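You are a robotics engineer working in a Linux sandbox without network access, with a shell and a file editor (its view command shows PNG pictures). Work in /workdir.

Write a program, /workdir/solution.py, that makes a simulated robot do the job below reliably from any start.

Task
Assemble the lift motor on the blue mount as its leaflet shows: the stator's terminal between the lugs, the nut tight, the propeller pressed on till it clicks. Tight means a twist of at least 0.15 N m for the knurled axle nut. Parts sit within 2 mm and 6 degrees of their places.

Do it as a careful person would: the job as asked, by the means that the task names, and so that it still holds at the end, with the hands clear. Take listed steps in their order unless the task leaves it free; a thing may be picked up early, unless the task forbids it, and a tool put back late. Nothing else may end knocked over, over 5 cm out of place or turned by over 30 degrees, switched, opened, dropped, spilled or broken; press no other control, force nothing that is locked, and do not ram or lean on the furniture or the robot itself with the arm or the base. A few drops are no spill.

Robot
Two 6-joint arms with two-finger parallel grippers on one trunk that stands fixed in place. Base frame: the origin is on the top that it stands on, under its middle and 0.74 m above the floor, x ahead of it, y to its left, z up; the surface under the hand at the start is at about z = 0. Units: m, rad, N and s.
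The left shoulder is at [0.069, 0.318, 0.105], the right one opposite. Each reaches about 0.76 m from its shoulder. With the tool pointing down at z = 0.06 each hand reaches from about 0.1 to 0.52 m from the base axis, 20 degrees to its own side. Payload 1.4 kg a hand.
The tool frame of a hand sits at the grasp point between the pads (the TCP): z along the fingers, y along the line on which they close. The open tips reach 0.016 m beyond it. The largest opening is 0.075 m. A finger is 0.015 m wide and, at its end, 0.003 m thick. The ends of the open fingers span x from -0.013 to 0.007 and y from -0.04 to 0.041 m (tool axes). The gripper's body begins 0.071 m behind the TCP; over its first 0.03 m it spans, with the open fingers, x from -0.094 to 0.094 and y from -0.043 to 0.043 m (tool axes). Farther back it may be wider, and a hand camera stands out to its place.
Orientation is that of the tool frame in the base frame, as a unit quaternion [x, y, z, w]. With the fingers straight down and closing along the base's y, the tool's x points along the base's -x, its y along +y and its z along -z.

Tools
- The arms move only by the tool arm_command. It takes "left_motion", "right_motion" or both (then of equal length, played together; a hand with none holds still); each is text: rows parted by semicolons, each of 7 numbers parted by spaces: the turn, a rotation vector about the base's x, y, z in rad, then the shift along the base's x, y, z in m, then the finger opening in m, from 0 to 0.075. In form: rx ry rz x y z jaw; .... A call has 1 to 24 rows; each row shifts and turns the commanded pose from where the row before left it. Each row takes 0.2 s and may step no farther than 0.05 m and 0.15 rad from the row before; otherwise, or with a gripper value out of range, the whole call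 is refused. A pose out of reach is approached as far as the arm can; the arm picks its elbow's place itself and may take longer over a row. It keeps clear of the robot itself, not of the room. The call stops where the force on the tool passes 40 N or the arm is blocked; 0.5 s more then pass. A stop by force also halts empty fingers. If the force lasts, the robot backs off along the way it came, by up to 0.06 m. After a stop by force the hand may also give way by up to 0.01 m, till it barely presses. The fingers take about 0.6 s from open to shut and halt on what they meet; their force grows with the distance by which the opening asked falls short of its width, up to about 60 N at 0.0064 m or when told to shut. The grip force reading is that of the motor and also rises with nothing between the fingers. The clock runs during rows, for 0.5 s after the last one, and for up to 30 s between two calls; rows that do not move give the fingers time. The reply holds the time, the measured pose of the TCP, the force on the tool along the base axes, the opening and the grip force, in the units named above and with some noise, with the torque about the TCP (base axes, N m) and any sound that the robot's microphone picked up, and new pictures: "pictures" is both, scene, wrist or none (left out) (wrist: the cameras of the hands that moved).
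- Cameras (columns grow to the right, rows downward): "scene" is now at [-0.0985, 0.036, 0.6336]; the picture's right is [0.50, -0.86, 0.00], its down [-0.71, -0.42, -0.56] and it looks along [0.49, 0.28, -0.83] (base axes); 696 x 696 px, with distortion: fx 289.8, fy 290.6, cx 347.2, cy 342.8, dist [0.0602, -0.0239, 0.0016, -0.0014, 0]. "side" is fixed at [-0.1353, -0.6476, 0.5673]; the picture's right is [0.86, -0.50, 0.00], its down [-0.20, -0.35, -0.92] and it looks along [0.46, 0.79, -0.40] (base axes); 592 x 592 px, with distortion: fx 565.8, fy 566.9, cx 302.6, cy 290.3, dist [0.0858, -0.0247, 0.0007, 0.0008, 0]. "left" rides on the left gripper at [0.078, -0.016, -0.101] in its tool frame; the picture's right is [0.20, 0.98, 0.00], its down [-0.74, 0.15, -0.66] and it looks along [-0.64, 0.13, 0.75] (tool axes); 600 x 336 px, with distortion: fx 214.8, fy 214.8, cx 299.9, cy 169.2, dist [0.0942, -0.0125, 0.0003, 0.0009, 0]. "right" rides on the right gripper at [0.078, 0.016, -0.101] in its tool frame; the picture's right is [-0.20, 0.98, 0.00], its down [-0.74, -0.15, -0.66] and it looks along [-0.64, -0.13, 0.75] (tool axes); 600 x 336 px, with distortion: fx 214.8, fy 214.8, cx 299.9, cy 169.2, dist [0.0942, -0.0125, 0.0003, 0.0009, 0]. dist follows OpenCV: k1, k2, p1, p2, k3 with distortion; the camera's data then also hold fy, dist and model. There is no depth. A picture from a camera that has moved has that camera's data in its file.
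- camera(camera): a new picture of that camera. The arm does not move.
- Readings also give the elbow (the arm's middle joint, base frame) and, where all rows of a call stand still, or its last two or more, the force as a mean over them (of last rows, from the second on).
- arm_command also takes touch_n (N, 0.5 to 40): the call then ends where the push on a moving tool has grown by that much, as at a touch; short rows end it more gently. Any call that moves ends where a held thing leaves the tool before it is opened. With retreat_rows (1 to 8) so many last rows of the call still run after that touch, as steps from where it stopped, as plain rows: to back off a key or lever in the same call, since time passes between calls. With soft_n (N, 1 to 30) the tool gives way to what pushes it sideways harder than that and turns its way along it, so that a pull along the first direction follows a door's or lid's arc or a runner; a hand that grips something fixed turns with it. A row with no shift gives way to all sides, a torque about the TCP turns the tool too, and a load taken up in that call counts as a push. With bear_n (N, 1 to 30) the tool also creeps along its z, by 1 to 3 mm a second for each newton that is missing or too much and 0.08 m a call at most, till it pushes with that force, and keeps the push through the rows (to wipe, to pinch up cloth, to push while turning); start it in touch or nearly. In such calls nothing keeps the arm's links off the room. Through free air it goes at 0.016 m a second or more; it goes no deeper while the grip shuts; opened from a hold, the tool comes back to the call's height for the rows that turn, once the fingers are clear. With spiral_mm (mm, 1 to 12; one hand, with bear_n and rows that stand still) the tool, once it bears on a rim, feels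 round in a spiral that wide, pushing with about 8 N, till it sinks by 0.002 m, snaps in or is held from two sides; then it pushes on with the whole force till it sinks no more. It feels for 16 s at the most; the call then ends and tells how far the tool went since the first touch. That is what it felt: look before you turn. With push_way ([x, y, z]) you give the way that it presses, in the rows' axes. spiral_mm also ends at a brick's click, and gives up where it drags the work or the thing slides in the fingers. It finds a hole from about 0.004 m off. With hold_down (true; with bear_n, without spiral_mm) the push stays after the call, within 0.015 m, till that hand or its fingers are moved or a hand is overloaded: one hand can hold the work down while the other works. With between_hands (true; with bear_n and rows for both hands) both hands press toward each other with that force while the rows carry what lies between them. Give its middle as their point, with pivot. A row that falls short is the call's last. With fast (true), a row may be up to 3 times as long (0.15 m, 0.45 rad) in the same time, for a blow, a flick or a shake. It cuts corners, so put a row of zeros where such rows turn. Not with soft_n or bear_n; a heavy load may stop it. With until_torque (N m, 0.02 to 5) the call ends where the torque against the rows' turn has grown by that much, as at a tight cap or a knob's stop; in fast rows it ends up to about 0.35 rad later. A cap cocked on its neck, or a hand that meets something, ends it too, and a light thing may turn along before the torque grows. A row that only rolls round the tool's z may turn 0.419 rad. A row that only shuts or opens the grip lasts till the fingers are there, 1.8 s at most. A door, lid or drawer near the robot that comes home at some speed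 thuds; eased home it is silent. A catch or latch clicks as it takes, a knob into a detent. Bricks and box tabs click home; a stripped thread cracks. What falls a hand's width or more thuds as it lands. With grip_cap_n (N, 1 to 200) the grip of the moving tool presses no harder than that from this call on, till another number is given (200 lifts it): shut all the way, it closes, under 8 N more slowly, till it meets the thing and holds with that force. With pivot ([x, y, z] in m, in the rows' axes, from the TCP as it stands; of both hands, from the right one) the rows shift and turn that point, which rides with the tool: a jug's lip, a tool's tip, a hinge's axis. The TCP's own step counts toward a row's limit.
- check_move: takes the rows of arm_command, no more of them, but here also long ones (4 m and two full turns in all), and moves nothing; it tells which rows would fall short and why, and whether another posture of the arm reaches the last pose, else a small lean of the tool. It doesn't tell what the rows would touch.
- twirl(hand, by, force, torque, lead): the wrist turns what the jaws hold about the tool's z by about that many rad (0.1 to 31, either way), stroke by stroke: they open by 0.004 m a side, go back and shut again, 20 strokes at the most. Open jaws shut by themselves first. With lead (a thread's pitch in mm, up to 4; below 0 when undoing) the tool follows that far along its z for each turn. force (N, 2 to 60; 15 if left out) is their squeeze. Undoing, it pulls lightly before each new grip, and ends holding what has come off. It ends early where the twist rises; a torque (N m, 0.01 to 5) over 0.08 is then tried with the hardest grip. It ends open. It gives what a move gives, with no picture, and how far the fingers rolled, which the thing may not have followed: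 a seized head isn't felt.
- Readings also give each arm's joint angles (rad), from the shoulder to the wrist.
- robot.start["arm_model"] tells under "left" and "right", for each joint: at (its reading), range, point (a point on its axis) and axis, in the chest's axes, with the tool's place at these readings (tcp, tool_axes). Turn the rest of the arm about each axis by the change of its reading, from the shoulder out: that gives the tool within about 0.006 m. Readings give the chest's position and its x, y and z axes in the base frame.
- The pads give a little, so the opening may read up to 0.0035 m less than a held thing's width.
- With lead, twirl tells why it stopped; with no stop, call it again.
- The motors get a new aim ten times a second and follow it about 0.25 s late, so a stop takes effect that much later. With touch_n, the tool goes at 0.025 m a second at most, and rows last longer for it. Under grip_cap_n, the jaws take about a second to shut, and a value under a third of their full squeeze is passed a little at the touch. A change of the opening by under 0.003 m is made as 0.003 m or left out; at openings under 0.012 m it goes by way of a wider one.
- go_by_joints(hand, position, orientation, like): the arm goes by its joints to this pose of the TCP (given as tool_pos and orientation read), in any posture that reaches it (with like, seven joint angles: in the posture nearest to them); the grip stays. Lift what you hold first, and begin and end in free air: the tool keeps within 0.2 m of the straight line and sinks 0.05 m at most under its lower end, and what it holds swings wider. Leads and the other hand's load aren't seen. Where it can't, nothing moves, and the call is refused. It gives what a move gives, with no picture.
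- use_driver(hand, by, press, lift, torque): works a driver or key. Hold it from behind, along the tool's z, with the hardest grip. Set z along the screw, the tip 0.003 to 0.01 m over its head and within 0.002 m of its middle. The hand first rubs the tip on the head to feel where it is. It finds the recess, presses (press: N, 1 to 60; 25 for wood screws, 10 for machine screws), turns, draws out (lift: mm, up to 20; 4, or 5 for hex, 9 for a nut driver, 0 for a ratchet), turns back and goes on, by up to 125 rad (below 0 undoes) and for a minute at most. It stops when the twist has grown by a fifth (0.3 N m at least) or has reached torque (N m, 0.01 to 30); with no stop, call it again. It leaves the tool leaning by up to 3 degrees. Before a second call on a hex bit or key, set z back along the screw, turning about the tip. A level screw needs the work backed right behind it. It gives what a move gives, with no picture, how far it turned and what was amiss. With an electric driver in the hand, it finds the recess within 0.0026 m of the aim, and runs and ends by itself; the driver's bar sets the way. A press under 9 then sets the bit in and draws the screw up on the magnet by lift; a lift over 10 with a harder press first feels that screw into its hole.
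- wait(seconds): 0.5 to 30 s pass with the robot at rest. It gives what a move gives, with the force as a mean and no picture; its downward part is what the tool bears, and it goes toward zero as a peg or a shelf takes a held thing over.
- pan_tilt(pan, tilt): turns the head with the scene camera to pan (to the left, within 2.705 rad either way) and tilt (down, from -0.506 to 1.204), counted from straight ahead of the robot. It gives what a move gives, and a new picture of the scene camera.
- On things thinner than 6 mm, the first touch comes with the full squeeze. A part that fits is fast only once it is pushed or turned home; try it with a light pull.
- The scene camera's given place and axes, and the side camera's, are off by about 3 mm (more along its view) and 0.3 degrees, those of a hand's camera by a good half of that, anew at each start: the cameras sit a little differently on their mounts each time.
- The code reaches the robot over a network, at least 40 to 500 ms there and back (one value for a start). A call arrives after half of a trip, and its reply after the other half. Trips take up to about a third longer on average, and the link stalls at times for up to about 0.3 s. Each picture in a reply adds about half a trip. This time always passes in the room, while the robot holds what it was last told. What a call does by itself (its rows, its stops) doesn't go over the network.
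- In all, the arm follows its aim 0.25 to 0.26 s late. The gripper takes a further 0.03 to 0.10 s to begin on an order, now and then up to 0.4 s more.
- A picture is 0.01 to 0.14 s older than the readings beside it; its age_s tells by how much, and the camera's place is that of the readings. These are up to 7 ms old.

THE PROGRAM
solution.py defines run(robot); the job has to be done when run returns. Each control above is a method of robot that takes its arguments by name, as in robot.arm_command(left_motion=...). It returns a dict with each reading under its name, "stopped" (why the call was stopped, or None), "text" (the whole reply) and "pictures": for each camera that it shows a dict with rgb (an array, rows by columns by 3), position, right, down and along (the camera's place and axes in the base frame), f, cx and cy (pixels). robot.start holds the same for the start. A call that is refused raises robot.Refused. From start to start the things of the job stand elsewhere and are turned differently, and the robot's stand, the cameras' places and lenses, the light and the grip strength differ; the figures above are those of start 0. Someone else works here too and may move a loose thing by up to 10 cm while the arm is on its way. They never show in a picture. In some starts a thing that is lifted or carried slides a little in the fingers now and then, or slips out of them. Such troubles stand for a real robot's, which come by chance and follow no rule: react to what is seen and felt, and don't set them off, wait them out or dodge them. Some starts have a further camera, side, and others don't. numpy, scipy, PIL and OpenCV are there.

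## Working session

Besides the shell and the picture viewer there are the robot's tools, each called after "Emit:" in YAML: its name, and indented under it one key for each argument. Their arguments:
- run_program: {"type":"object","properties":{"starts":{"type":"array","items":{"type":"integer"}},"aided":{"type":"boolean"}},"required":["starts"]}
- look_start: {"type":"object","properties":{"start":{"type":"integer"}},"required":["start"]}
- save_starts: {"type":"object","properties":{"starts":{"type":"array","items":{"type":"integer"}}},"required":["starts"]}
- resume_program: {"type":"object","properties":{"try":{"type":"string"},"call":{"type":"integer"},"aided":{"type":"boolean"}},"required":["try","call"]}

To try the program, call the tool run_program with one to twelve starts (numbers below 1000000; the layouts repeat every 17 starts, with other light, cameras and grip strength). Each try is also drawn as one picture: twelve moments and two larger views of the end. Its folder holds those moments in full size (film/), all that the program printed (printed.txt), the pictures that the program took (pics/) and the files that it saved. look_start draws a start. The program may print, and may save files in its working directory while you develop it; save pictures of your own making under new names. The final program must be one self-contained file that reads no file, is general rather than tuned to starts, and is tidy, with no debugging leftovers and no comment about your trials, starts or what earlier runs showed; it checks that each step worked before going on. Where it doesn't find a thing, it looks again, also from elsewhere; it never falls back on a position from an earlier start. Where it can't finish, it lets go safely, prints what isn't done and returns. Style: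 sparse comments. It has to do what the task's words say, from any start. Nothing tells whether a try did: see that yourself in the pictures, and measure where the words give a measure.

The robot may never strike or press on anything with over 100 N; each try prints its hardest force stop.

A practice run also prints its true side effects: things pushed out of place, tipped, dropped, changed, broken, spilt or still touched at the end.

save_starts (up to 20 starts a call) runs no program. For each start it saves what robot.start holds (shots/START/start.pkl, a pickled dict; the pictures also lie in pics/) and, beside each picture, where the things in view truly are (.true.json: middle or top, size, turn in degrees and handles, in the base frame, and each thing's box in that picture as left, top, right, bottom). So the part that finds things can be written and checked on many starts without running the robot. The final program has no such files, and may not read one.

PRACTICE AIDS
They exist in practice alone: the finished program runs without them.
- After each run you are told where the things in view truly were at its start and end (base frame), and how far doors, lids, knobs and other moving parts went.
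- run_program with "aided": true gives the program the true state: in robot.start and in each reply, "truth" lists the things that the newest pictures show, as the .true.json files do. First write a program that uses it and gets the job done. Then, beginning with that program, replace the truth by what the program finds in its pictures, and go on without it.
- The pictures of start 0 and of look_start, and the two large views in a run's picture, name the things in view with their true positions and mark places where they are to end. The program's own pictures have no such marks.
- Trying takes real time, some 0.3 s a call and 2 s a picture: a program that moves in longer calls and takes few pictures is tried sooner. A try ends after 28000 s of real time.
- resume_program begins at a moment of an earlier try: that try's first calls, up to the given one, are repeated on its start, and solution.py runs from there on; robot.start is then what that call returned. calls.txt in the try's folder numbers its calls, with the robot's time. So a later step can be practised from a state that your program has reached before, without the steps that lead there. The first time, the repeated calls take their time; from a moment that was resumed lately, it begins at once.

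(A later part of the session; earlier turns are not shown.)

```bash
cd /workdir && wc -l dev/p*.py && cat dev/mk.sh dev/final.sh && cat dev/p8_job.py
```

```text
  175 dev/p1_core.py
  223 dev/p2_arm.py
  150 dev/p3_vis.py
   29 dev/p4_cal.py
  178 dev/p5_part.py
  103 dev/p6_spot.py
  133 dev/p6b_fall.py
  170 dev/p7_plan.py
  741 dev/p8_job.py
   13 dev/plot.py
 1915 total
#!/bin/sh
cd /workdir/dev; cat p[0-9]*.py dbg.py "$@" > ../solution.py; python -m py_compile ../solution.py; rm -rf ../__pycache__
#!/bin/sh
cd /workdir/dev; cat p[0-9]*.py | grep -vE '^\s*note\(|# debug$|view\.debug' > ../solution.py; python -m py_compile ../solution.py; rm -rf ../__pycache__; awk 'length>120{print FILENAME": "FNR" long"}' ../solution.py; wc -l ../solution.py


class Job:
    PARKED = {"left": 0.95, "right": -0.35}

    def __init__(self, robot):
        self.robot = robot
        self.arms = self.left, self.right = Arm(robot, "left"), Arm(robot, "right")
        reach = np.min([norm(BENCH - arm.base[:2], axis=-1) for arm in self.arms], 0)
        self.allowed = (reach > 0.08) & (reach < 0.56) & (BENCH[..., 0] > 0.03)
        self.arm, self.mount = self.left, None
        self.done, self.things, self.pegs = [], {}, []
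        self.bench, self.before, self.fallen = np.full((*BENCH.shape[:2], 3), np.nan, np.float32), {}, set()
        self.held = self.taken = self.heading = self.last_seen = None
        self.clicked = self.felt = False
        self.tries, self.random = 0, np.random.default_rng(0)

    @property
    def step(self):
        return STEPS[len(self.done)]

    @property
    def stack_top(self):
        return max([Mount.TIP] + [step.top for step in self.done])

    @property
    def unsure(self):
        """Whether only a touch can tell how deep the held part sits in the fingers."""
        return self.step.shape is NUT and not self.felt

    # Moving

    def check_hold(self):
        if self.held and self.arm.gap < 2 * self.step.shape.radius - 0.007:
            self.last_seen, self.held = self.held.moved(*self.arm.pose()), None
            self.fallen.add(self.step.shape)
            raise Mishap("it slipped out of the fingers")

    def move(self, arm, p, R, **options):
        smooth = arm.move(p, R, **options)
        self.check_hold()
        if norm(arm.pose()[0] - p) > (0.03 if smooth else 0.012) and options.get("rest", 1):
            raise Mishap(f"something held up the {arm.side} arm")

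    def foot(self):
        """The middle of the held part's underside, in tool axes."""
        return self.held.top - self.held.axis * self.step.shape.height

    def cruising_height(self, arm):
        if self.held and arm is self.arm:
            return self.stack_top + 0.016 + max(self.foot()[2], 0.014)
        return self.stack_top + 0.045

    def rise(self, arm):
        p, R = arm.pose()
        if p[2] < self.cruising_height(arm) - 0.007:
            self.move(arm, np.r_[p[:2], self.cruising_height(arm)], R, step=0.015)

    def travel(self, arm, p, R):
        """Up, across and down."""
        height = self.cruising_height(arm)
        if norm((arm.pose()[0] - p)[:2]) > 0.02:
            self.rise(arm)
            if p[2] < height - 0.007:
                self.move(arm, np.r_[p[:2], height], R)
        self.move(arm, p, R, rest=2)

    def park(self, arm, angle=None):
        angle = self.PARKED[arm.side] if angle is None else angle
        if arm is self.left:
            # A wall stands to the left of the work.
            room = max(self.robot.start["left_tool_pos"][1], self.mount.centre[1] + 0.42 if self.mount else 0)
            angle = min(angle, np.arcsin(np.clip((room - arm.base[1]) / 0.27, 0, 1)))
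        p = arm.base + flat(angle) * 0.27 + UP * 0.15
        if norm(arm.pose()[0] - p) > 0.03:
            self.travel(arm, p, attitude(angle, 0.08))

    def clear_away(self):
        for arm in self.arms:
            self.park(arm)

    def use(self, arm):
        self.park(self.right if arm is self.left else self.left)
        self.arm = arm
        if not arm.sightings:
            self.calibrate(arm)

    def planner(self, arm, target):
        obstacles = self.pegs + spot_neighbours(self.bench)
        for shape in {step.shape for step in STEPS[len(self.done) + 1:]}:
            for place in self.things.get(shape, []):
                obstacles += footprint(shape, place)
        obstacles = [one for one in obstacles if norm(one[:2] - target.top[:2]) > 0.015]
        return Planner(arm, self.mount, self.done, obstacles, lambda: 0.4 * self.tries * self.random.random())

    # Looking

    def hide_stack(self, view):
        ring = flat(np.linspace(0, 6, 16))
        for step in self.done:
            rim = self.mount.centre + ring * (step.shape.radius + 0.002)
            view.hide(np.r_[rim + UP * step.seat, rim + UP * step.top])
        return view

    def scene(self):
        view = View(self.robot.camera(camera="scene")["pictures"]["scene"])
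        cube = np.array([(x, y, z) for x in (-1, 1) for y in (-1, 1) for z in (-1, 1)]) * 0.028
        for arm in self.arms:
            p, R, axes, joints = arm.chain.links(arm.q)
            view.hide(p + hand_points(arm.gap) @ R.T)
            for one, other in zip(joints, joints[1:]):
                view.hide(np.r_[one + cube, other + cube])
            # The forearm rises from the elbow on a wide bracket.
            crest = np.cross(axes[2], joints[3] - joints[2]) * 0.25
            elbow = joints[2] + 1.3 * cube
            view.hide(np.r_[elbow, elbow + crest * np.sign(crest[2]), joints[3] + cube])
        self.bench = bench_colours(self.hide_stack(view), self.bench)
        for step in STEPS[len(self.done) + 1:]:
            places = [place for score, place in spot(view, step.shape, self.allowed) if score > step.score]
            if places:
                self.things[step.shape] = places
        return view

    def overviews(self):
        """Pictures of the bench, each with less in the way or from somewhere else."""
        yield self.scene()
        self.clear_away()
        yield self.scene()
        self.park(self.left, -0.6)
        yield self.scene()
        self.park(self.left)
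        for pan in (-0.2, 0.45):
            self.robot.pan_tilt(pan=pan, tilt=1.0)
            yield self.scene()
        for arm, angles in ((self.left, (0.9, 0.1, -0.7)), (self.right, (0.9, 0.2))):
            for angle in angles:
                self.park(self.right if arm is self.left else self.left)
                self.park(arm, angle)
                yield self.hide_stack(arm.look())

    def find_mount(self):
        best = 0.55
        for count, view in enumerate(self.overviews()):
            score, mount = spot_mount(view, self.allowed)
            note("mount", score, mount and mount.centre, mount and mount.yaw)
            if score > best:
                best, self.mount = score, mount
            if best > 0.78 or self.mount and count > 1:
                offsets = BENCH - self.mount.centre[:2]
                self.allowed &= (norm(offsets, axis=-1) < 0.42) & (offsets[..., 0] < 0.19)
                return
        raise Trouble("the blue mount isn't in sight")

    def calibrate(self, arm):
        """Learn the arm's errors from views of the mount."""
        outward, views = arm.outward(self.mount.centre), []
        arm.jaw = OPEN
        for roll, pitch in ((0, 0.05), (1.2, 0.1), (-1.2, 0.1), (0, 0.3), (0.6, 0.15), (-0.6, 0.15)):
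            p = self.mount.centre + flat(outward + roll) * 0.015 + UP * (self.stack_top + 0.052)
            self.travel(arm, p, attitude(outward + roll, pitch))
            views.append(arm.look())
            if len(views) < 4:
                continue
            seat_camera(arm, views)
            arm.sightings, arm.errors = [], np.zeros(12)
            for view in views:
                doubt = (0.005, 0.02) if arm.sightings else (0.015, 0.08)
                if self.mount.track(arm.mask(view), *doubt):
                    arm.learn(view, self.mount.tip, view.weight)
            note("cal", arm.side, [v.support for v in views], arm.errors, arm.lens_shift)
            if len(arm.sightings) >= 4:
                return
        if len(arm.sightings) < 2:
            arm.sightings = []
            raise Mishap(f"the {arm.side} hand's camera doesn't make out the mount")

    def sight(self):
        """A hand view whose pose is measured against the mount."""
        view = self.arm.look()
        if not (self.mount.track(view, 0.004, 0.015) or self.mount.track(self.arm.mask(view), 0.01, 0.05)):
            raise Mishap("the mount isn't in sight")
        return view

    def by_reach(self, point):
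        able = [arm for arm in self.arms if norm(self.mount.centre - arm.base) < 0.53]
        if not able:
            raise Trouble("the mount is out of reach")
        return sorted(able, key=lambda arm: norm(point - arm.base))

    def hover(self, guess, rolls):
        """A hand view of a place from a safe height, or None if it is out of reach."""
        arm = self.by_reach(guess.top)[0]
        pose = self.planner(arm, guess).vantage(guess.top, self.stack_top + 0.045, rolls)
        if pose is None:
            return None
        self.use(arm)
        arm.jaw = OPEN
        self.travel(arm, *pose)
        return self.hide_stack(arm.look())

    def rolled(self, view):
        """Two more views of the same place, with the wrist rolled either way."""
        for roll in (0.8, -0.8):
            q = np.r_[view.q[:5], np.clip(view.q[5] + roll, -1.9, 1.9)]
            self.arm.follow(np.linspace(self.arm.q, q, 13)[1:], rest=2)
            yield self.hide_stack(self.arm.look())

    def inspect(self, guess):
        """Look for the part round a place. After a fall it can lie at any height, so the guess itself comes first."""
        step = self.step
        for rolls in (ROLLS[::2], np.array([1.0, 1.4]), np.array([-1.0, -1.4])):
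            view = self.hover(guess, rolls)
            if view is None:
                continue
            near = self.allowed & (norm(BENCH - guess.top[:2], axis=-1) < 0.16)
            places = [(1, guess)] * (step.shape in self.fallen) + spot(view, step.shape, near)[:3]
            for score, place in places:
                found, share = step.shape.locate(view, place, 0.006, 12)
                note("inspect", score, share, found.top, found.way, true(step.shape, found))
                if score > step.score - 0.1 and share > step.share * 0.8:
                    break
            else:
                # A glint can spoil one view of it.
                if places and places[0][0] > step.score - 0.12:
                    continue
                return None
            if step.shape is NUT:
                return self.triangulate(view, found)
            if step.shape is not STATOR or found.way is not None:
                return found
            guess = found
        return None

    def triangulate(self, view, found):
        """The nut's outline hardly tells its distance: cross several lines of sight."""
        lines = [(view.t, found.top)]
        for other in self.rolled(view):
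            seen, share = NUT.locate(other, found, 0.003, 14)
            if share > self.step.share * 0.8:
                lines.append((other.t, seen.top))
        if len(lines) < 2:
            return None
        across = [np.eye(3) - np.outer(top - eye, top - eye) / norm(top - eye) ** 2 for eye, top in lines]
        top = np.linalg.solve(sum(across), sum(part @ eye for part, (eye, _) in zip(across, lines)))
        note("tri", len(lines), top)
        return Place(top) if norm(top - found.top) < 0.022 else None

    def changes(self):
        return novelty(self.before[self.step.shape], self.bench, self.step.shape) * self.allowed

    def guesses(self, untried):
        """Where the part may be: the likely places of each overview, and the doubtful ones last."""
        step, doubtful, last = self.step, [], self.last_seen
        if step.shape in self.fallen:
            self.clear_away()
        elif last:
            yield last
        for view in self.overviews():
            if step.shape in self.fallen:
                changes = spot_changes(self.changes(), last.top if last else self.mount.centre)
                yield from itertools.islice(filter(untried, changes), 2)
                yield from [last] if last else []
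            for score, place in spot(view, step.shape, self.allowed):
                if score > step.score:
                    yield place
                elif score > step.score - 0.14:
                    doubtful.append((score, place))
        yield from [place for _, place in sorted(doubtful, key=lambda pair: -pair[0])[:8]]

    def find(self):
        def untried(place):
            return all(norm(place.top[:2] - other[:2]) > 0.02 for other in tried)

        tried = spot_neighbours(self.bench)
        for guess in filter(untried, self.guesses(untried)):
            tried.append(guess.top)
            if self.step.shape in self.fallen:
                guess = self.stand_up(guess)
            found = guess and self.inspect(guess)
            if found:
                return found
        raise Mishap("it isn't in sight")

    def over_axle(self, place):
        return norm((place.top - self.mount.centre)[:2]) < 0.006

    def on_axle(self, view, guess):
        """The part as it sits on the axle, or None."""
        shape, best = self.step.shape, (None, self.step.share * 0.6)
        if self.step.top < Mount.TIP:
            rim = self.mount.centre + flat(np.linspace(0, 6, 12)) * 0.0045
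            view.hide(np.r_[rim + UP * self.step.top, rim + UP * Mount.TIP])
        for rise in (0, 0.008, 0.018):
            top = self.mount.centre + UP * (guess.top[2] + rise)
            found, share = shape.fit(view, Place(top, UP, guess.way), [0.0003, 0.0003, 0.005], 0.01, 4)
            note("axle", share, found.top - self.mount.centre, found.way, true(shape, found))
            if share > best[1] + 0.1 * bool(best[0]) and norm((found.top - top)[:2]) < 0.002:
                best = (found, share)
        return best[0]

    def measure(self, guess, reach):
        """The part under the open hand, and the TCP as the same picture has it."""
        step, shape, arm = self.step, self.step.shape, self.arm
        if self.over_axle(guess):
            view = self.sight()
            found = self.on_axle(view, guess)
            if found is None:
                raise Mishap("it isn't on the axle")
            return found, arm.tool(view)[0]
        view = arm.look()
        found, share = shape.locate(view, guess, 0.0003 if shape is NUT else 0.008, reach)
        note("measure", share, found.top, found.axis[:2], found.way, true(shape, found))
        if share < step.share:
            raise Mishap("it isn't where it was")
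        return found, arm.pose(view.q)[0]

    def regard(self, view):
        """Bring the held part's place in the fingers up to date."""
        self.check_hold()
        shape, (p, R) = self.step.shape, self.arm.tool(view)
        guess, fits = self.held.moved(p, R), []
        spreads = ([0.002, 0.001, 0.0001 if self.felt else 0.0007], [0.005, 0.002, 0.005])
< truncated lines 339-439 >
...tep.shape is PROPELLER else 2 * np.pi)

    def gauge(self):
        """The held part's foot from the mount's middle, and how far the arm's own figure for it is off."""
        view = self.sight()
        self.regard(view)
        p, R = self.arm.tool(view)
        foot = p + R @ self.foot()
        note(" foot", view.support, foot - self.mount.centre, (R @ self.held.axis)[:2], true(self.step.shape, Place(foot)))
        return foot - self.mount.centre, foot - self.foot_point()

    def foot_point(self):
        p, R = self.arm.pose()
        return p + R @ self.foot()

    def carry(self, foot, **options):
        R = self.upright()
        self.move(self.arm, self.mount.centre + foot - R @ self.foot(), R, rest=2, **options)

    def aim(self, height, slack, aside=0.0):
        """Bring the held part over the axle, allowing for the arc on which the shoulder will lower it."""
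        arm, fine = self.arm, slack < 0.001
        for count in range(9):
            foot, error = self.gauge()
            miss = UP * height + flat(arm.outward(self.mount.centre) + np.pi / 2) * aside - foot
            miss[2] *= not -0.0055 < miss[2] < 0.0045
            arc = arm.levers(self.foot_point())[:, 1]
            miss += fine * (arc / arc[2] - UP) * (foot[2] + miss[2] - self.step.entry)
            askew = norm(rotvec(self.upright() @ arm.pose()[1].T) * [1, 1, 1.7 * (self.held.way is not None)])
            if fine and askew > 0.06 and count < 3 or norm(miss[:2]) > 0.006 or abs(miss[2]) > 0.01:
                self.carry(foot + miss - error, step=0.01)
            elif norm(miss) > slack * (1 + count / 10):
                arm.nudge(self.foot_point(), miss)
            else:
                return error
        raise Mishap("it doesn't come to rest over the axle")

    def sink(self, level, depth):
        """Lower the held part by the shoulder alone, till it is `depth` below `level` or stands on something."""
        arm = self.arm
        start, height = arm.q, self.foot_point()[2]
        for count, target in enumerate(level - np.arange(0.003, depth + 0.012, 0.004)):
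            goal = arm.q.copy()
            goal[1] = start[1] + (target - height) / arm.levers(self.foot_point())[2, 1]
            arm.follow(np.linspace(arm.q, goal, 3 if count else 3 + int((height - target) / 0.005))[1:], free=False)
            note(" enter", self.foot_point() - self.mount.centre - UP * level, arm.reading("ft_force") / 1000)
            if not level - depth < self.foot_point()[2] < target + 0.009:
                return

    def enter(self, error):
        """Lower the part onto its guide. Tells whether that took it."""
        step, arm, start = self.step, self.arm, self.arm.q
        enough = 0.012 if self.unsure else min(0.011 if step.shape.plain else 0.006, 0.7 * (step.entry - step.release))
        self.sink(step.entry - error[2], enough)
        depth = step.entry - self.gauge()[0][2]
        if depth > enough * 0.7 and not self.unsure:
            return True
        if step.entry == Mount.TIP or self.tries:
            # It stands on the axle's end, which tells how far from the camera it really is.
            ray = self.held.top - arm.lens_t - arm.lens_shift
            self.held.top += ray * (depth - 0.0007) / (arm.pose()[1] @ ray)[2]
            self.felt = True
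        arm.follow([start], rest=2, free=False)
        return False

    def place(self):
        step, arm = self.step, self.arm
        R, clear, arm.heard = self.upright(), self.stack_top + 0.016, ""
        self.travel(arm, self.mount.centre + UP * clear - R @ self.foot(), R)
        error = self.gauge()[1]
        for count in range(5):
            if self.unsure:
                self.enter(self.aim(step.entry + 0.013, 0.0015, aside=0.0055))
            elif not count and step.entry < self.stack_top:
                error = self.aim(clear, 0.003)
            if not count:
                self.carry(UP * (step.entry + 0.0075) - error, step=0.008)
            error = self.aim(step.entry + 0.007, 0.0007)
            if not self.unsure and self.enter(error):
                break
        else:
            self.felt = False
            raise Mishap("it doesn't go onto the axle")
        for extra in (0, 0.005, 0.01):
            if self.foot_point()[2] + error[2] < step.release + 0.002:
                break
            self.carry(UP * (step.release - extra) - error, step=0.006, free=False)
            note(" lower", self.foot_point() + error - self.mount.centre, arm.reading("ft_force") / 1000)
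        if step.shape is PROPELLER:
            self.click()
        self.let_go()

    def click(self):
        arm = self.arm
        for force in (14, 20, 26, 32):
            arm.press(self.foot_point(), force)
            note(" press", self.foot_point() - self.mount.centre, arm.reading("ft_force") / 1000, arm.heard)
            self.check_hold()
            self.clicked = "snap" in arm.heard or "click" in arm.heard
            if self.clicked:
                return
        arm.relax()
        raise Mishap("it doesn't click")

    def release(self):
        arm, opening = self.arm, 2 * self.step.shape.radius + 0.014
        arm.relax()
        arm.grip(opening)
        if arm.gap < opening - 0.005:
            # The fingers press on something round them: ease off, or it would hold the hand.
            arm.grip(arm.gap - 0.003)

    def let_go(self):
        self.last_seen, self.held = self.held.moved(*self.arm.pose()), None
        self.release()
        p, R = self.arm.pose()
        self.move(self.arm, np.r_[p[:2], max(self.stack_top, self.last_seen.top[2]) + 0.04], R, step=0.012)

    def put_back(self):
        """Set the held part down where it was taken, or beside its peg."""
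        taken, self.heading = self.taken
        foot = taken.top - UP * self.step.shape.height
        if self.step.shape in (BEARING, SPACER):
            foot += flat(bearing_of(self.mount.centre - foot)) * 0.025
        R = attitude(self.heading, 0)
        R = tilted(R @ self.held.axis).T @ R
        self.travel(self.arm, foot + UP * 0.008 - R @ self.foot(), R)
        self.sink(foot[2], 0.02)
        self.let_go()

    def turn_over(self, middle, axis, way):
        """Take a part that has tipped over, turn it toward upright and set it down. Returns roughly where."""
        step, arm = self.step, self.arm
        self.scene()
        plan = self.planner(arm, Place(middle)).overturn(step, middle, axis, way, free_room(self.bench))
        if plan is None:
            raise Mishap("it lies out of reach")
        (p, R), (spot, turned) = plan
        arm.jaw = step.opening - 0.011 * (step.shape is PROPELLER)
        self.travel(arm, p - R[:, 2] * 0.015 + UP * 0.022, R)
        # The arm's errors are different when the hand leans far.
        view = arm.look()
        score, seen, _ = match_pose([view], step.shape, middle, [axis], 0.018)
        if score > 0.7 * step.likeness:
            ray = (middle - view.t) / norm(middle - view.t)
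            p = p + np.cross(ray, np.cross(seen - middle, ray))
        note("again", score, p - plan[0][0])
        arm.move(p, R, step=0.008, rest=2, free=False)
        note("reach", arm.pose()[0] - p, (arm.look(), true(step.shape, Place(middle)))[1], middle)
        arm.relax()
        arm.grip(0)
        note("grip", arm.gap)
        if arm.gap < 1.4 * step.shape.radius:
            raise Mishap("the fingers didn't close on it")
        self.move(arm, p + UP * 0.025, R, step=0.008, rest=0)
        height = self.cruising_height(arm) + max(step.shape.radius - 0.015, 0)
        self.move(arm, np.r_[p[:2], height], attitude(heading_of(R), 0.1))
        self.move(arm, np.r_[spot[:2], height], attitude(heading_of(turned), 0))
        self.move(arm, spot + UP * 0.035, turned)
        self.last_seen = Place(spot)
        note("carried", arm.gap, (arm.look(), true(step.shape, Place(spot)))[1])
        if arm.gap < step.shape.radius:
            raise Mishap("it slipped out of the fingers")
        arm.move(spot - UP * 0.007, turned, step=0.006, rest=2, free=False)
        note("down", arm.pose()[0] - spot, arm.reading("ft_force") / 1000)
        self.release()
        self.move(arm, spot + UP * 0.045, turned, step=0.012)
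        return self.last_seen

    def stand_up(self, guess):
        """Look at a part that may have tipped over, and turn it till it stands. Returns where, or None."""
        shape = self.step.shape
        change = self.changes()[norm(BENCH - guess.top[:2], axis=-1) < 0.02].max(initial=0)
        note("new", float(change), guess.top)
        for _ in range(7):
            view = self.hover(guess, ROLLS[3:-3:2])
            if view is None:
                return None
            views, on_mount = [view, *self.rolled(view)], norm((guess.top - self.mount.centre)[:2]) < 0.06
            poses = [how_it_lies(views, shape, np.r_[guess.top[:2], z]) for z in (0.016, 0.04)[:1 + on_mount]]
            score, middle, axis, way = max(poses, key=lambda pose: pose[0])
            note("lies", score, middle, np.degrees(np.arccos(np.clip(axis[2], -1, 1))), np.degrees(bearing_of(axis)), true(shape, Place(middle)))
            if score < self.step.likeness or self.over_axle(Place(middle)) and middle[2] < self.step.seat:
                return None
            if shape in REVERSIBLE and axis[2] < 0:
                axis = -axis
            moved, guess = norm((middle - guess.top)[:2]), Place(middle + UP * shape.height / 2, UP, way)
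            if moved < 0.024:
                if axis[2] > 0.96:
                    return guess
                if change < (0.1 if shape.radius < 0.015 else 0.03):
                    # What was there before the fall is something else.
                    return None
                guess = self.turn_over(middle, axis, way)
        raise Mishap("it doesn't stay upright")

    def tighten(self, nut):
        """Screw the nut down stroke by stroke, until it has stood the twist twice in a row."""
        step, arm, swing, stops = self.step, self.by_reach(nut.top)[0], 1.1, 0
        self.use(arm)
        R = attitude(arm.outward(nut.top) + swing, 0)
        nut = self.straddle(nut, R)[0]
        for _ in range(32):
            low = nut.top[2] < step.top + 0.003
            arm.grip(0)
            if not self.grips():
                raise Mishap("the fingers didn't close on it")
            p, turned = arm.pose()
            arm.move(p - UP * 0.0005, rot(-2 * swing * UP) @ turned, twist=0.04 if low else 0.13, free=False,
                     until_torque=0.22)
            stops = stops + 1 if low and "torque" in str(arm.reply["stopped"]) else 0
            note("stroke", nut.top - self.mount.centre, arm.q[5], arm.reading("moment")[2], arm.reading("ft_force") / 1000, stops)
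            self.release()
            if stops > 1:
                return self.rise(arm)
            self.move(arm, p, R, rest=2)
            nut = self.settle(nut, R, 0, 0.003)[0]
        raise Mishap("it doesn't come tight")

    def examine(self):
        """The part on the axle, or None if it isn't there."""
        step, seen = self.step, self.last_seen
        if not seen or norm((seen.top - self.mount.centre)[:2]) > 0.012:
            return None
        arm, sighted = self.arm, False
        above = self.mount.centre + UP * max(self.cruising_height(arm), step.top + 0.04)
        for count, roll in enumerate((0, 0, 0.8, -0.8)):
            if count or norm((arm.pose()[0] - above)[:2]) > 0.02:
                heading = arm.outward(above) + roll
                self.travel(arm, above - flat(arm.outward(above)) * 0.01 * count, attitude(heading, 0.1))
            with suppress(Mishap):
                found, sighted = self.on_axle(self.sight(), Place(UP * step.top, UP, seen.way)), True
                if found:
                    return found
        if not sighted:
            raise Mishap("the mount isn't in sight")
        return None

    def fit(self):
        """Work on the present step, from wherever it was left, until the part is seen in its place."""
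        step = self.step
        if self.held and self.tries % 3 == 2:
            self.put_back()
        for _ in range(3):
            if not self.held:
                found = self.examine()
                if found and step.shape is NUT and found.top[2] < step.release + NUT.height + 0.002:
                    return self.tighten(found)
                if found and (self.clicked if step.shape is PROPELLER else found.top[2] < step.top + 0.003):
                    if found.way is None or abs(self.misturn(found.way)) < 0.08:
                        return
                self.take(found or self.find())
                if self.clicked:
                    self.carry(self.foot_point() - self.mount.centre, free=False)
                    self.let_go()
                    continue
                self.lift()
            self.place()
        raise Mishap("it doesn't sit in its place")

    def recover(self):
        self.arm.relax()
        with suppress(Mishap):
            self.check_hold()
        if not self.held and self.arm.gap < self.step.opening - 0.004:
            self.arm.grip(self.step.opening)
        self.rise(self.arm)

    def assemble(self):
        self.find_mount()
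        with suppress(Mishap):
            self.clear_away()
        self.scene()
        for arm in self.by_reach(self.mount.centre):
            with suppress(Mishap):
                self.use(arm)
        for step in STEPS:
            self.last_seen = None
            self.before.setdefault(step.shape, self.bench)
            for self.tries in range(10):
                try:
                    note("==", step.shape.name, self.tries)
                    if self.tries > 1:
                        self.fallen.add(step.shape)
                    if self.tries:
                        self.recover()
                    self.fit()
                    break
                except Mishap as mishap:
                    note("MISHAP", mishap)
                    reason = mishap
            else:
                raise Trouble(f"{step.shape.name}: {reason}")
            self.done.append(step)

    def withdraw(self):
        """Leave the hands empty and clear of the work."""
        with suppress(Mishap, self.robot.Refused):
            if self.held:
                self.put_back()
        for arm in self.arms:
            with suppress(Mishap, self.robot.Refused):
                if self.held and arm is self.arm:
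                    self.let_go()
                self.park(arm)


def run(robot):
    robot = Spy(robot)  # debug
    job = Job(robot)
    JOB[:] = [job]  # debug
    try:
        job.assemble()
        print("The lift motor is assembled.")
    except (Trouble, Mishap, robot.Refused) as trouble:
        print(f"Not done: {', '.join(step.shape.name for step in STEPS[len(job.done):])} ({trouble}).")
    finally:  # debug
        dump(robot)  # debug
    job.withdraw()
```

```bash
cd /workdir && cat dev/p1_core.py dev/p2_arm.py && cat /tmp/k8.py && cat dev/e18.py
```

```text
"""Assemble the lift motor: bearing, spacer, bearing, stator, bell, nut, propeller."""
import functools
import itertools
from contextlib import suppress

import cv2
import numpy as np
from scipy.ndimage import map_coordinates, uniform_filter1d
from scipy.optimize import least_squares
from scipy.spatial.transform import Rotation

UP = np.array([0.0, 0.0, 1.0])
DOWN = np.diag([-1.0, 1.0, -1.0])
OPEN = 0.075
norm = np.linalg.norm
# A finger's corners in tool axes, with y counted outward from its pad.
FINGER = np.array([(x, y, z) for z, back, thick in ((0.0165, -0.004, 0.003), (-0.015, -0.022, 0.010),
                                                    (-0.04, -0.05, 0.021), (-0.054, -0.092, 0.027),
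                                                    (-0.075, -0.092, 0.027))
                   for x in (0.0075, back) for y in (0, thick)])
# The underside of the gripper's body, and the camera.
HAND = np.array([(x, y, -0.071) for x in np.linspace(-0.094, 0.02, 5) for y in (-0.043, 0, 0.043)]
                + [(x, y, z) for x, z in ((0.06, -0.09), (0.094, -0.085), (0.11, -0.105)) for y in (-0.035, 0, 0.035)])


class Mishap(Exception):
    """Something went wrong that is worth another try."""


class Trouble(Exception):
    """The job can't go on."""


def rot(vector):
    return cv2.Rodrigues(np.asarray(vector, float))[0]


def rotvec(matrix):
    return Rotation.from_matrix(matrix).as_rotvec()


def wrap(angle, period=2 * np.pi):
    return (angle + period / 2) % period - period / 2


def flat(angle):
    return np.stack([np.cos(angle), np.sin(angle), 0 * angle], -1)


def bearing_of(vector):
    return np.arctan2(vector[1], vector[0])


def attitude(heading, pitch):
    """Tool axes: the camera faces `heading` and the fingers lean that way by `pitch`."""
    return rot(heading * UP) @ rot([0, -pitch, 0]) @ DOWN


def heading_of(R):
    return bearing_of(np.cross(R[:, 1], UP))


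def tilted(axis):
    """The least turn that takes the vertical to this axis."""
    return rot(np.cross(UP, axis) / np.sinc(np.arccos(min(axis[2], 1.0)) / np.pi))


def fingers(gap):
    return [(FINGER + [0, gap / 2, 0]) * [1, side, 1] for side in (1, -1)]


def hand_points(gap):
    return np.concatenate([HAND] + [np.linspace(finger[:-4], finger[4:], 4).reshape(-1, 3) for finger in fingers(gap)])


def sample(image, uv):
    if image.ndim == 3:
        return np.stack([sample(layer, uv) for layer in np.moveaxis(image, 2, 0)], -1)
    return map_coordinates(image, [uv[..., 1], uv[..., 0]], order=1, mode="nearest")


def blur(image, sigma):
    return cv2.GaussianBlur(image, (0, 0), sigma)


class Chain:
    """Kinematics of one arm."""

    def __init__(self, start, side):
        model = start["arm_model"][side]
        self.used = [i for i, axis in enumerate(model["axis"]) if norm(axis) > 0.5]
        chest = np.array(start["chest position"])
        self.at = np.array(model["at"])[self.used]
        self.limits = np.array(model["range"])[self.used]
        self.points = np.array(model["point"])[self.used] + chest
        axes = np.array(model["axis"])[self.used]
        self.axes = axes / norm(axes, axis=1)[:, None]
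        self.tcp = np.array(model["tcp"]) + chest
        self.tool = Rotation.from_matrix(np.array(model["tool_axes"]).T).as_matrix()

    def links(self, q):
        R, t, axes, points = np.eye(3), np.zeros(3), [], []
        for axis, point, angle in zip(self.axes, self.points, q - self.at):
            axes.append(R @ axis)
            points.append(R @ point + t)
            R = R @ rot(axis * angle)
            t = points[-1] - R @ point
        return R @ self.tcp + t, R @ self.tool, np.array(axes), np.array(points)

    def pose(self, q):
        return self.links(q)[:2]

    def jacobian(self, q, point=None):
        p, _, axes, points = self.links(q)
        return np.vstack([np.cross(axes, (p if point is None else point) - points).T, axes.T])

    def solve(self, p, R, q):
        for _ in range(30):
            here, turned, axes, points = self.links(q)
            miss = np.r_[p - here, rotvec(R @ turned.T)]
            if np.abs(miss).max() < 3e-5:
                return q
            J = np.vstack([np.cross(axes, here - points).T, axes.T])
            step = np.linalg.solve(J.T @ J + 1e-5 * np.eye(6), J.T @ miss)
            q = q + step * min(1.0, 0.5 / np.abs(step).max())
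        return None

    def loads(self, q):
        """Rough gravity torque on each joint, in N m."""
        p, _, axes, points = self.links(q)
        masses = [(2, 1.4, (points[1] + points[2]) / 2), (3, 1.0, (points[2] + 2 * points[3]) / 3),
                  (5, 0.9, (points[5] + p) / 2 + (points[5] - p) * 0.4)]
        torque = np.zeros(6)
        for n, mass, centre in masses:
            torque[:n] += (np.cross(centre - points[:n], -9.81 * mass * UP) * axes[:n]).sum(1)
        return torque


class View:
    """A picture and the camera that took it."""

    def __init__(self, picture):
        self.rgb = picture["rgb"]
        self.t = np.array(picture["position"], float)
        axes = np.array([picture["right"], picture["down"], picture["along"]]).T
        self.R = Rotation.from_matrix(axes).as_matrix()
        self.K = np.array([[picture["f"], 0, picture["cx"]],
                           [0, picture.get("fy", picture["f"]), picture["cy"]], [0, 0, 1]])
        self.dist = np.array(picture.get("dist", np.zeros(5)), float)
        self.hidden = np.zeros(self.rgb.shape[:2], np.float32)
        self.cache = {}

    def project(self, points):
        local = (np.asarray(points) - self.t) @ self.R
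        depth = np.maximum(local[..., 2], 1e-3)
        x, y = local[..., 0] / depth, local[..., 1] / depth
        r2 = np.minimum(x * x + y * y, 3.0)
        k1, k2, p1, p2, k3 = self.dist
        gain = 1 + r2 * (k1 + r2 * (k2 + r2 * k3))
        u = x * gain + 2 * p1 * x * y + p2 * (r2 + 2 * x * x)
        v = y * gain + p1 * (r2 + 2 * y * y) + 2 * p2 * x * y
        return np.stack([u * self.K[0, 0] + self.K[0, 2], v * self.K[1, 1] + self.K[1, 2]], -1)

    def rays(self, uv):
        plain = cv2.undistortPoints(np.array(uv, float).reshape(-1, 1, 2), self.K, self.dist).reshape(-1, 2)
        return np.c_[plain, np.ones(len(plain))] @ self.R.T

    def shows(self, uv, margin=4):
        height, width = self.rgb.shape[:2]
        return ((uv[..., 0] > margin) & (uv[..., 0] < width - 1 - margin) & (uv[..., 1] > margin)
                & (uv[..., 1] < height - 1 - margin) & (sample(self.hidden, uv) < 0.5))

    def hide(self, points):
        """Mark the outline of a convex body as hiding what lies behind it."""
        cv2.fillConvexPoly(self.hidden, cv2.convexHull(self.project(points).round().astype(np.int32)), 1.0)


class Arm:
    """One arm. Poses are true ones: the readings plus errors learnt from views of the mount."""
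    # Six joint offsets, the sag of three joints under load, and a shift of the whole arm.
    ERROR_SPREAD = np.array([0.04] * 6 + [0.002, 0.003, 0.008] + [0.004, 0.004, 0.001])
    STIFFNESS = np.array([80, 80, 80, 10, 10, 10])
    # The offset of the commanded pose, each joint's bias, and the share by which its friction is off.
    DRIVE_SPREAD = np.repeat([0.002, 0.004, 0.003, 0.15], [3, 3, 6, 6])
    DRIVE_DRIFT = np.repeat([0.0002, 0, 0.0007, 0.003], [3, 3, 6, 6])
    SCATTER = np.array([0.004, 0.006, 0.007, 0.005, 0.004, 0.008])

    def __init__(self, robot, side):
        self.robot, self.side = robot, side
        self.chain = Chain(robot.start, side)
        self.base = self.chain.points[0] * [1, 1, 0]
        self.read(robot.start)
        self.jaw = OPEN
        self.command = self.q
        self.bias, self.friction = np.zeros(6), np.ones(6)
        self.doubt = np.diag(self.DRIVE_SPREAD ** 2)
        self.errors = np.zeros(12)
        self.sightings = []
        self.lens_shift = np.zeros(3)
        self.middle = 0.0
        self.heard = ""
        view = View(robot.start["pictures"][side])
        self.lens_R = self.chain.tool.T @ view.R
        self.lens_t = self.chain.tool.T @ (view.t - self.reading("tool_pos"))
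        self.lens_readings = [self.lens_t]

    def reading(self, name):
        return np.array(self.reply[f"{self.side}_{name}"])

    def read(self, reply):
        self.reply = reply
        self.q = self.reading("joint angles")[self.chain.used]

    @property
    def gap(self):
        return float(self.reading("finger_gap"))

    def bent(self, q):
        return q + self.errors[:6] + np.r_[0, self.errors[6:9], 0, 0] * self.chain.loads(q)

    def pose(self, q=None):
        p, R = self.chain.pose(self.bent(self.q if q is None else q))
        return p + self.errors[9:], R

    def eye(self, q=None):
        p, R = self.pose(q)
        return p + R @ (self.lens_t + self.lens_shift), R @ self.lens_R

    def tool(self, view):
        """The tool's pose that goes with a view's."""
        R = view.R @ self.lens_R.T
        return view.t - R @ (self.lens_t + self.lens_shift), R

    def learn(self, view, point, weight):
        """Fit the errors to one more view. `weight` tells how well its pose is known, taken about `point`."""
        self.sightings.append((view.q, view.t, view.R, point, weight))

        def residuals(errors):
            self.errors, misses = errors, []
            for q, t, R, pivot, weight in self.sightings:
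                eye, axes = self.eye(q)
                turn = axes @ R.T
                misses.append(weight @ np.r_[eye + turn @ (pivot - t) - pivot, rotvec(turn)])
            return np.concatenate(misses)

        self.errors = refine(residuals, self.errors, np.zeros(12), self.ERROR_SPREAD, 1.0, robust=False)[0]

    def outward(self, p):
        return bearing_of(p - self.base)

    def solve(self, p, R, seed=None):
        """Motor angles for a true pose, or None if it is out of reach."""
        if seed is None:
            seed = self.chain.at.copy()
            seed[0] += self.chain.axes[0, 2] * wrap(self.outward(p) - self.outward(self.chain.tcp))
            seed[5] = self.chain.axes[5, 2] * wrap(heading_of(R) - self.outward(p))
        true = self.chain.solve(p - self.errors[9:], R, seed)
        if true is None:
            return None
        q = true - (self.bent(true) - true)
        return q if self.slack(q) > 0 else None

    def slack(self, q):
        low, high = self.chain.limits.T
        return min((q - low).min() - 0.05, (high - q).min() - 0.05, q[2] - 0.25)

    def lean(self, p, R, seed=None):
        """Like solve, but lets the fingers lean outward as far as it takes."""
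        axis = np.cross(flat(self.outward(p)), UP)
        for angle in np.arange(0, 1.0, 0.04):
            q = self.solve(p, rot(axis * angle) @ R, seed)
            if q is not None:
                return q
        raise Mishap(f"the {self.side} arm can't reach {p.round(3)}")

    def band(self, q):
        """How far each joint trails its command through friction."""
        shoulder = 0.004 + 0.0025 * abs(self.chain.loads(q)[1])
        return self.friction * [0.005, shoulder, 0.017, 0.012, 0.0098, 0.012]

    def adapt(self, lead, moved):
        """Kalman filter on where the joints that moved have come to rest."""
        to_joints, trail = np.linalg.inv(self.chain.jacobian(self.q)), lead * self.band(self.q)
        H = np.c_[to_joints, np.eye(6), np.diag(trail)][moved]
        gain = self.doubt @ H.T @ np.linalg.inv(H @ self.doubt @ H.T + np.diag(self.SCATTER[moved] ** 2))
        change = gain @ np.clip(self.command - self.q - self.bias - trail, -0.025, 0.025)[moved]
        self.doubt += np.diag(self.DRIVE_DRIFT ** 2) - gain @ H @ self.doubt
        self.command = self.command - to_joints @ change[:6]
        self.bias += change[6:12]
        self.friction *= 1 + change[12:]

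    def send(self, commands, **options):
        rows = []
        p0, R0 = self.chain.pose(self.command)
        for command in commands:
            p1, R1 = self.chain.pose(command)
            turn, shift = rotvec(R1 @ R0.T), p1 - p0
            n = int(max(norm(turn) / 0.148, norm(shift) / 0.049)) + 1
            rows += [" ".join(f"{v:.6f}" for v in [*turn / n, *shift / n, self.jaw])] * n
            p0, R0 = p1, R1
        for i in range(0, len(rows), 24):
            self.read(self.robot.arm_command(**{self.side + "_motion": "; ".join(rows[i:i + 24])}, **options))
            self.heard += str(self.reply.get("heard", ""))
            if self.reply["stopped"] or "out of reach" in self.reply["text"]:
                self.command = self.q
                self.doubt[:6] = self.doubt[:, :6] = 0
                self.doubt[:6, :6] = np.diag(self.DRIVE_SPREAD[:6] ** 2)
                return False
        self.command = commands[-1]
        return True

    def follow(self, path, rest=1, free=True, **options):
        """Run through motor angles, leading each joint by its friction."""
        start = last = self.q
        lead = np.clip((self.command - start - self.bias) / self.band(start), -1, 1)
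        commands = []
        for q in path:
            lead = np.where(np.abs(q - last) > 4e-4, np.sign(q - last), lead * 0.5)
            commands.append(q + self.bias + lead * self.band(q))
            last = q
        done = self.send(commands + commands[-1:] * rest, **options)
        if done and free and rest and np.abs(last - self.q).max() < 0.05:
            self.adapt(lead, (np.abs(lead) == 1) & (lead * (self.q - start) > -0.002))
        return done

    def line(self, p, R, step, twist):
        """Motor angles along a path that is straight unless it has to curve round the arm's base."""
        p0, R0 = self.pose()
        a0, a1 = self.outward(p0), self.outward(p)
        r0, r1 = norm((p0 - self.base)[:2]), norm((p - self.base)[:2])
        rolls, tilts = [], []
        for angle, axes in ((a0, R0), (a1, R)):
            heading = heading_of(axes)
            rolls.append(wrap(heading - angle))
            tilts.append(rotvec(rot(-heading * UP) @ axes @ DOWN))
        swing = wrap(a1 - a0)
        length = norm([swing * (r0 + r1) / 2, r1 - r0, p[2] - p0[2]])
        turn = abs(swing + rolls[1] - rolls[0]) + norm(tilts[1] - tilts[0])
        n = int(max(length / step, turn / twist)) + 1
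        path, q = [], self.q
        for s in np.arange(1, n + 1) / n:
            angle, shares = a0 + s * swing, np.array([1 - s, s])
            chord = np.sinc(swing / np.pi) / (shares * np.sinc(shares * swing / np.pi) / [r0, r1]).sum()
            point = self.base + flat(angle) * max(chord, min(r0, r1, 0.22)) + UP * (p0[2] + s * (p[2] - p0[2]))
            heading = angle + rolls[0] + s * (rolls[1] - rolls[0])
            q = self.lean(point, rot(heading * UP) @ rot(tilts[0] + s * (tilts[1] - tilts[0])) @ DOWN, q)
            path.append(q)
        return path

    def move(self, p, R, step=0.03, twist=0.13, **options):
        return self.follow(self.line(np.asarray(p, float), R, step, twist), **options)

    def levers(self, point):
        """How far a point of the tool moves for each joint's turn."""
        return self.chain.jacobian(self.bent(self.q), point - self.errors[9:])[:3]

    def shifted(self, point, shift, joints):
        q = self.q.copy()
        q[joints] += np.linalg.solve(self.levers(point)[:len(joints), joints], shift[:len(joints)])
        return q

    def nudge(self, point, shift):
        """Shift a point of the tool a little, with few joints: the wrist's are the finest."""
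        return self.follow([self.shifted(point, shift, [3, 4] if abs(shift[2]) < 0.002 else [1, 3, 4])], rest=2)

    def wiggle(self, rise):
        """Rise in small circles, so that what the hand holds comes loose from what it sits on."""
        turns, point = np.arange(1, 23) / 6, self.pose()[0]
        helix = flat(2 * np.pi * turns) * 0.002 + np.outer(turns / turns[-1], UP * rise)
        return self.follow([self.shifted(point, shift, [1, 3, 4]) for shift in helix], free=False)

    def press(self, point, force):
        """Push straight down at a point of the tool."""
        give = -self.levers(point)[2] / self.STIFFNESS
        return self.follow([self.q + give * f for f in np.linspace(max(force - 6, 1), force, 3)], rest=2, free=False)

    def relax(self):
        self.send([self.q + self.bias] * 2)

    def grip(self, opening):
        self.jaw = float(np.clip(opening, 0, OPEN))
        self.send([self.command] * 2)

    def look(self):
        view = View(self.robot.camera(camera=self.side)["pictures"][self.side])
        p, R = self.chain.pose(self.q)
        self.lens_readings.append(R.T @ (view.t - p))
        R = view.R @ self.lens_R.T
        self.q = view.q = self.chain.solve(view.t - R @ np.median(self.lens_readings, axis=0), R, self.q)
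        return self.mask(view)

    def mask(self, view):
        view.t, view.R = self.lens_t + self.lens_shift, self.lens_R
        palm = np.array([(x, y, z) for x in (0.01, -0.05) for y in (-0.045, 0.045) for z in (-0.06, -0.1)])
        for body in fingers(self.gap) + [palm]:
            view.hide(np.maximum(body, [-0.045, -1, -1]))
        view.t, view.R = self.eye(view.q)
        return view
import sys,glob; sys.path.insert(0,'/workdir/dev')
from lib import *
# true turning of the nut in each stroke
for d in sorted(sum([glob.glob('/workdir/runs/'+p+'*/log.pkl') for p in sys.argv[1:]],[])):
    run=d.split('/')[-2]; L=load(run); Y=[]; n=0; stops=[]
    for i,e in enumerate(L):
        if 'until_torque' in e.get('kw',{}):
            if not L[i-1].get('kw',{}).get('until_torque'): n+=1
            if e['r']['stopped']: stops.append((n,e['r']['text'].split('\n')[0][-60:] if 0 else ''))
        if e.get('cam'):
            T=[t for t in e['r'].get('truth',[]) or [] if 'knurled' in t['name']]
            if T and e['done']>=5: 
                if not Y or Y[-1][0]!=n: Y.append([n,0,0])
                Y[-1][1:]=T[0]['yaw'],T[0]['foot_top_z']
    if len(Y)<3: continue
    dy=[-((b[1]-a[1]+200)%360-200) for a,b in zip(Y,Y[1:])]
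    print(run,'n',n,'total %d'%sum(dy),'first',[int(v) for v in dy[:2]],'last',[int(v) for v in dy[-4:]],'z',Y[0][2],Y[-1][2],'stops',[s[0] for s in stops])
def run(robot):
    robot = Spy(robot); job = revive(robot, RUN, CALL); arm = job.arm
    arm.jaw = 0
    def yaw():
        arm.look(); return [t['yaw'] for t in truth(LOG[-1]['r'], 'knurled')]
    print('start', yaw(), arm.q[5], arm.reading('moment'))
    for k in range(14):
        p, R = arm.pose()
        arm.move(p, rot(-0.08 * UP) @ R, twist=0.025, rest=3, free=False)
        print(k, 'turned %.3f' % rotvec(arm.pose()[1] @ R.T)[2], 'M', arm.reading('moment'), 'F', arm.reading('ft_force'), arm.reply.get('heard'), yaw())
    arm.relax(); arm.grip(0.04); print('end', yaw())
```

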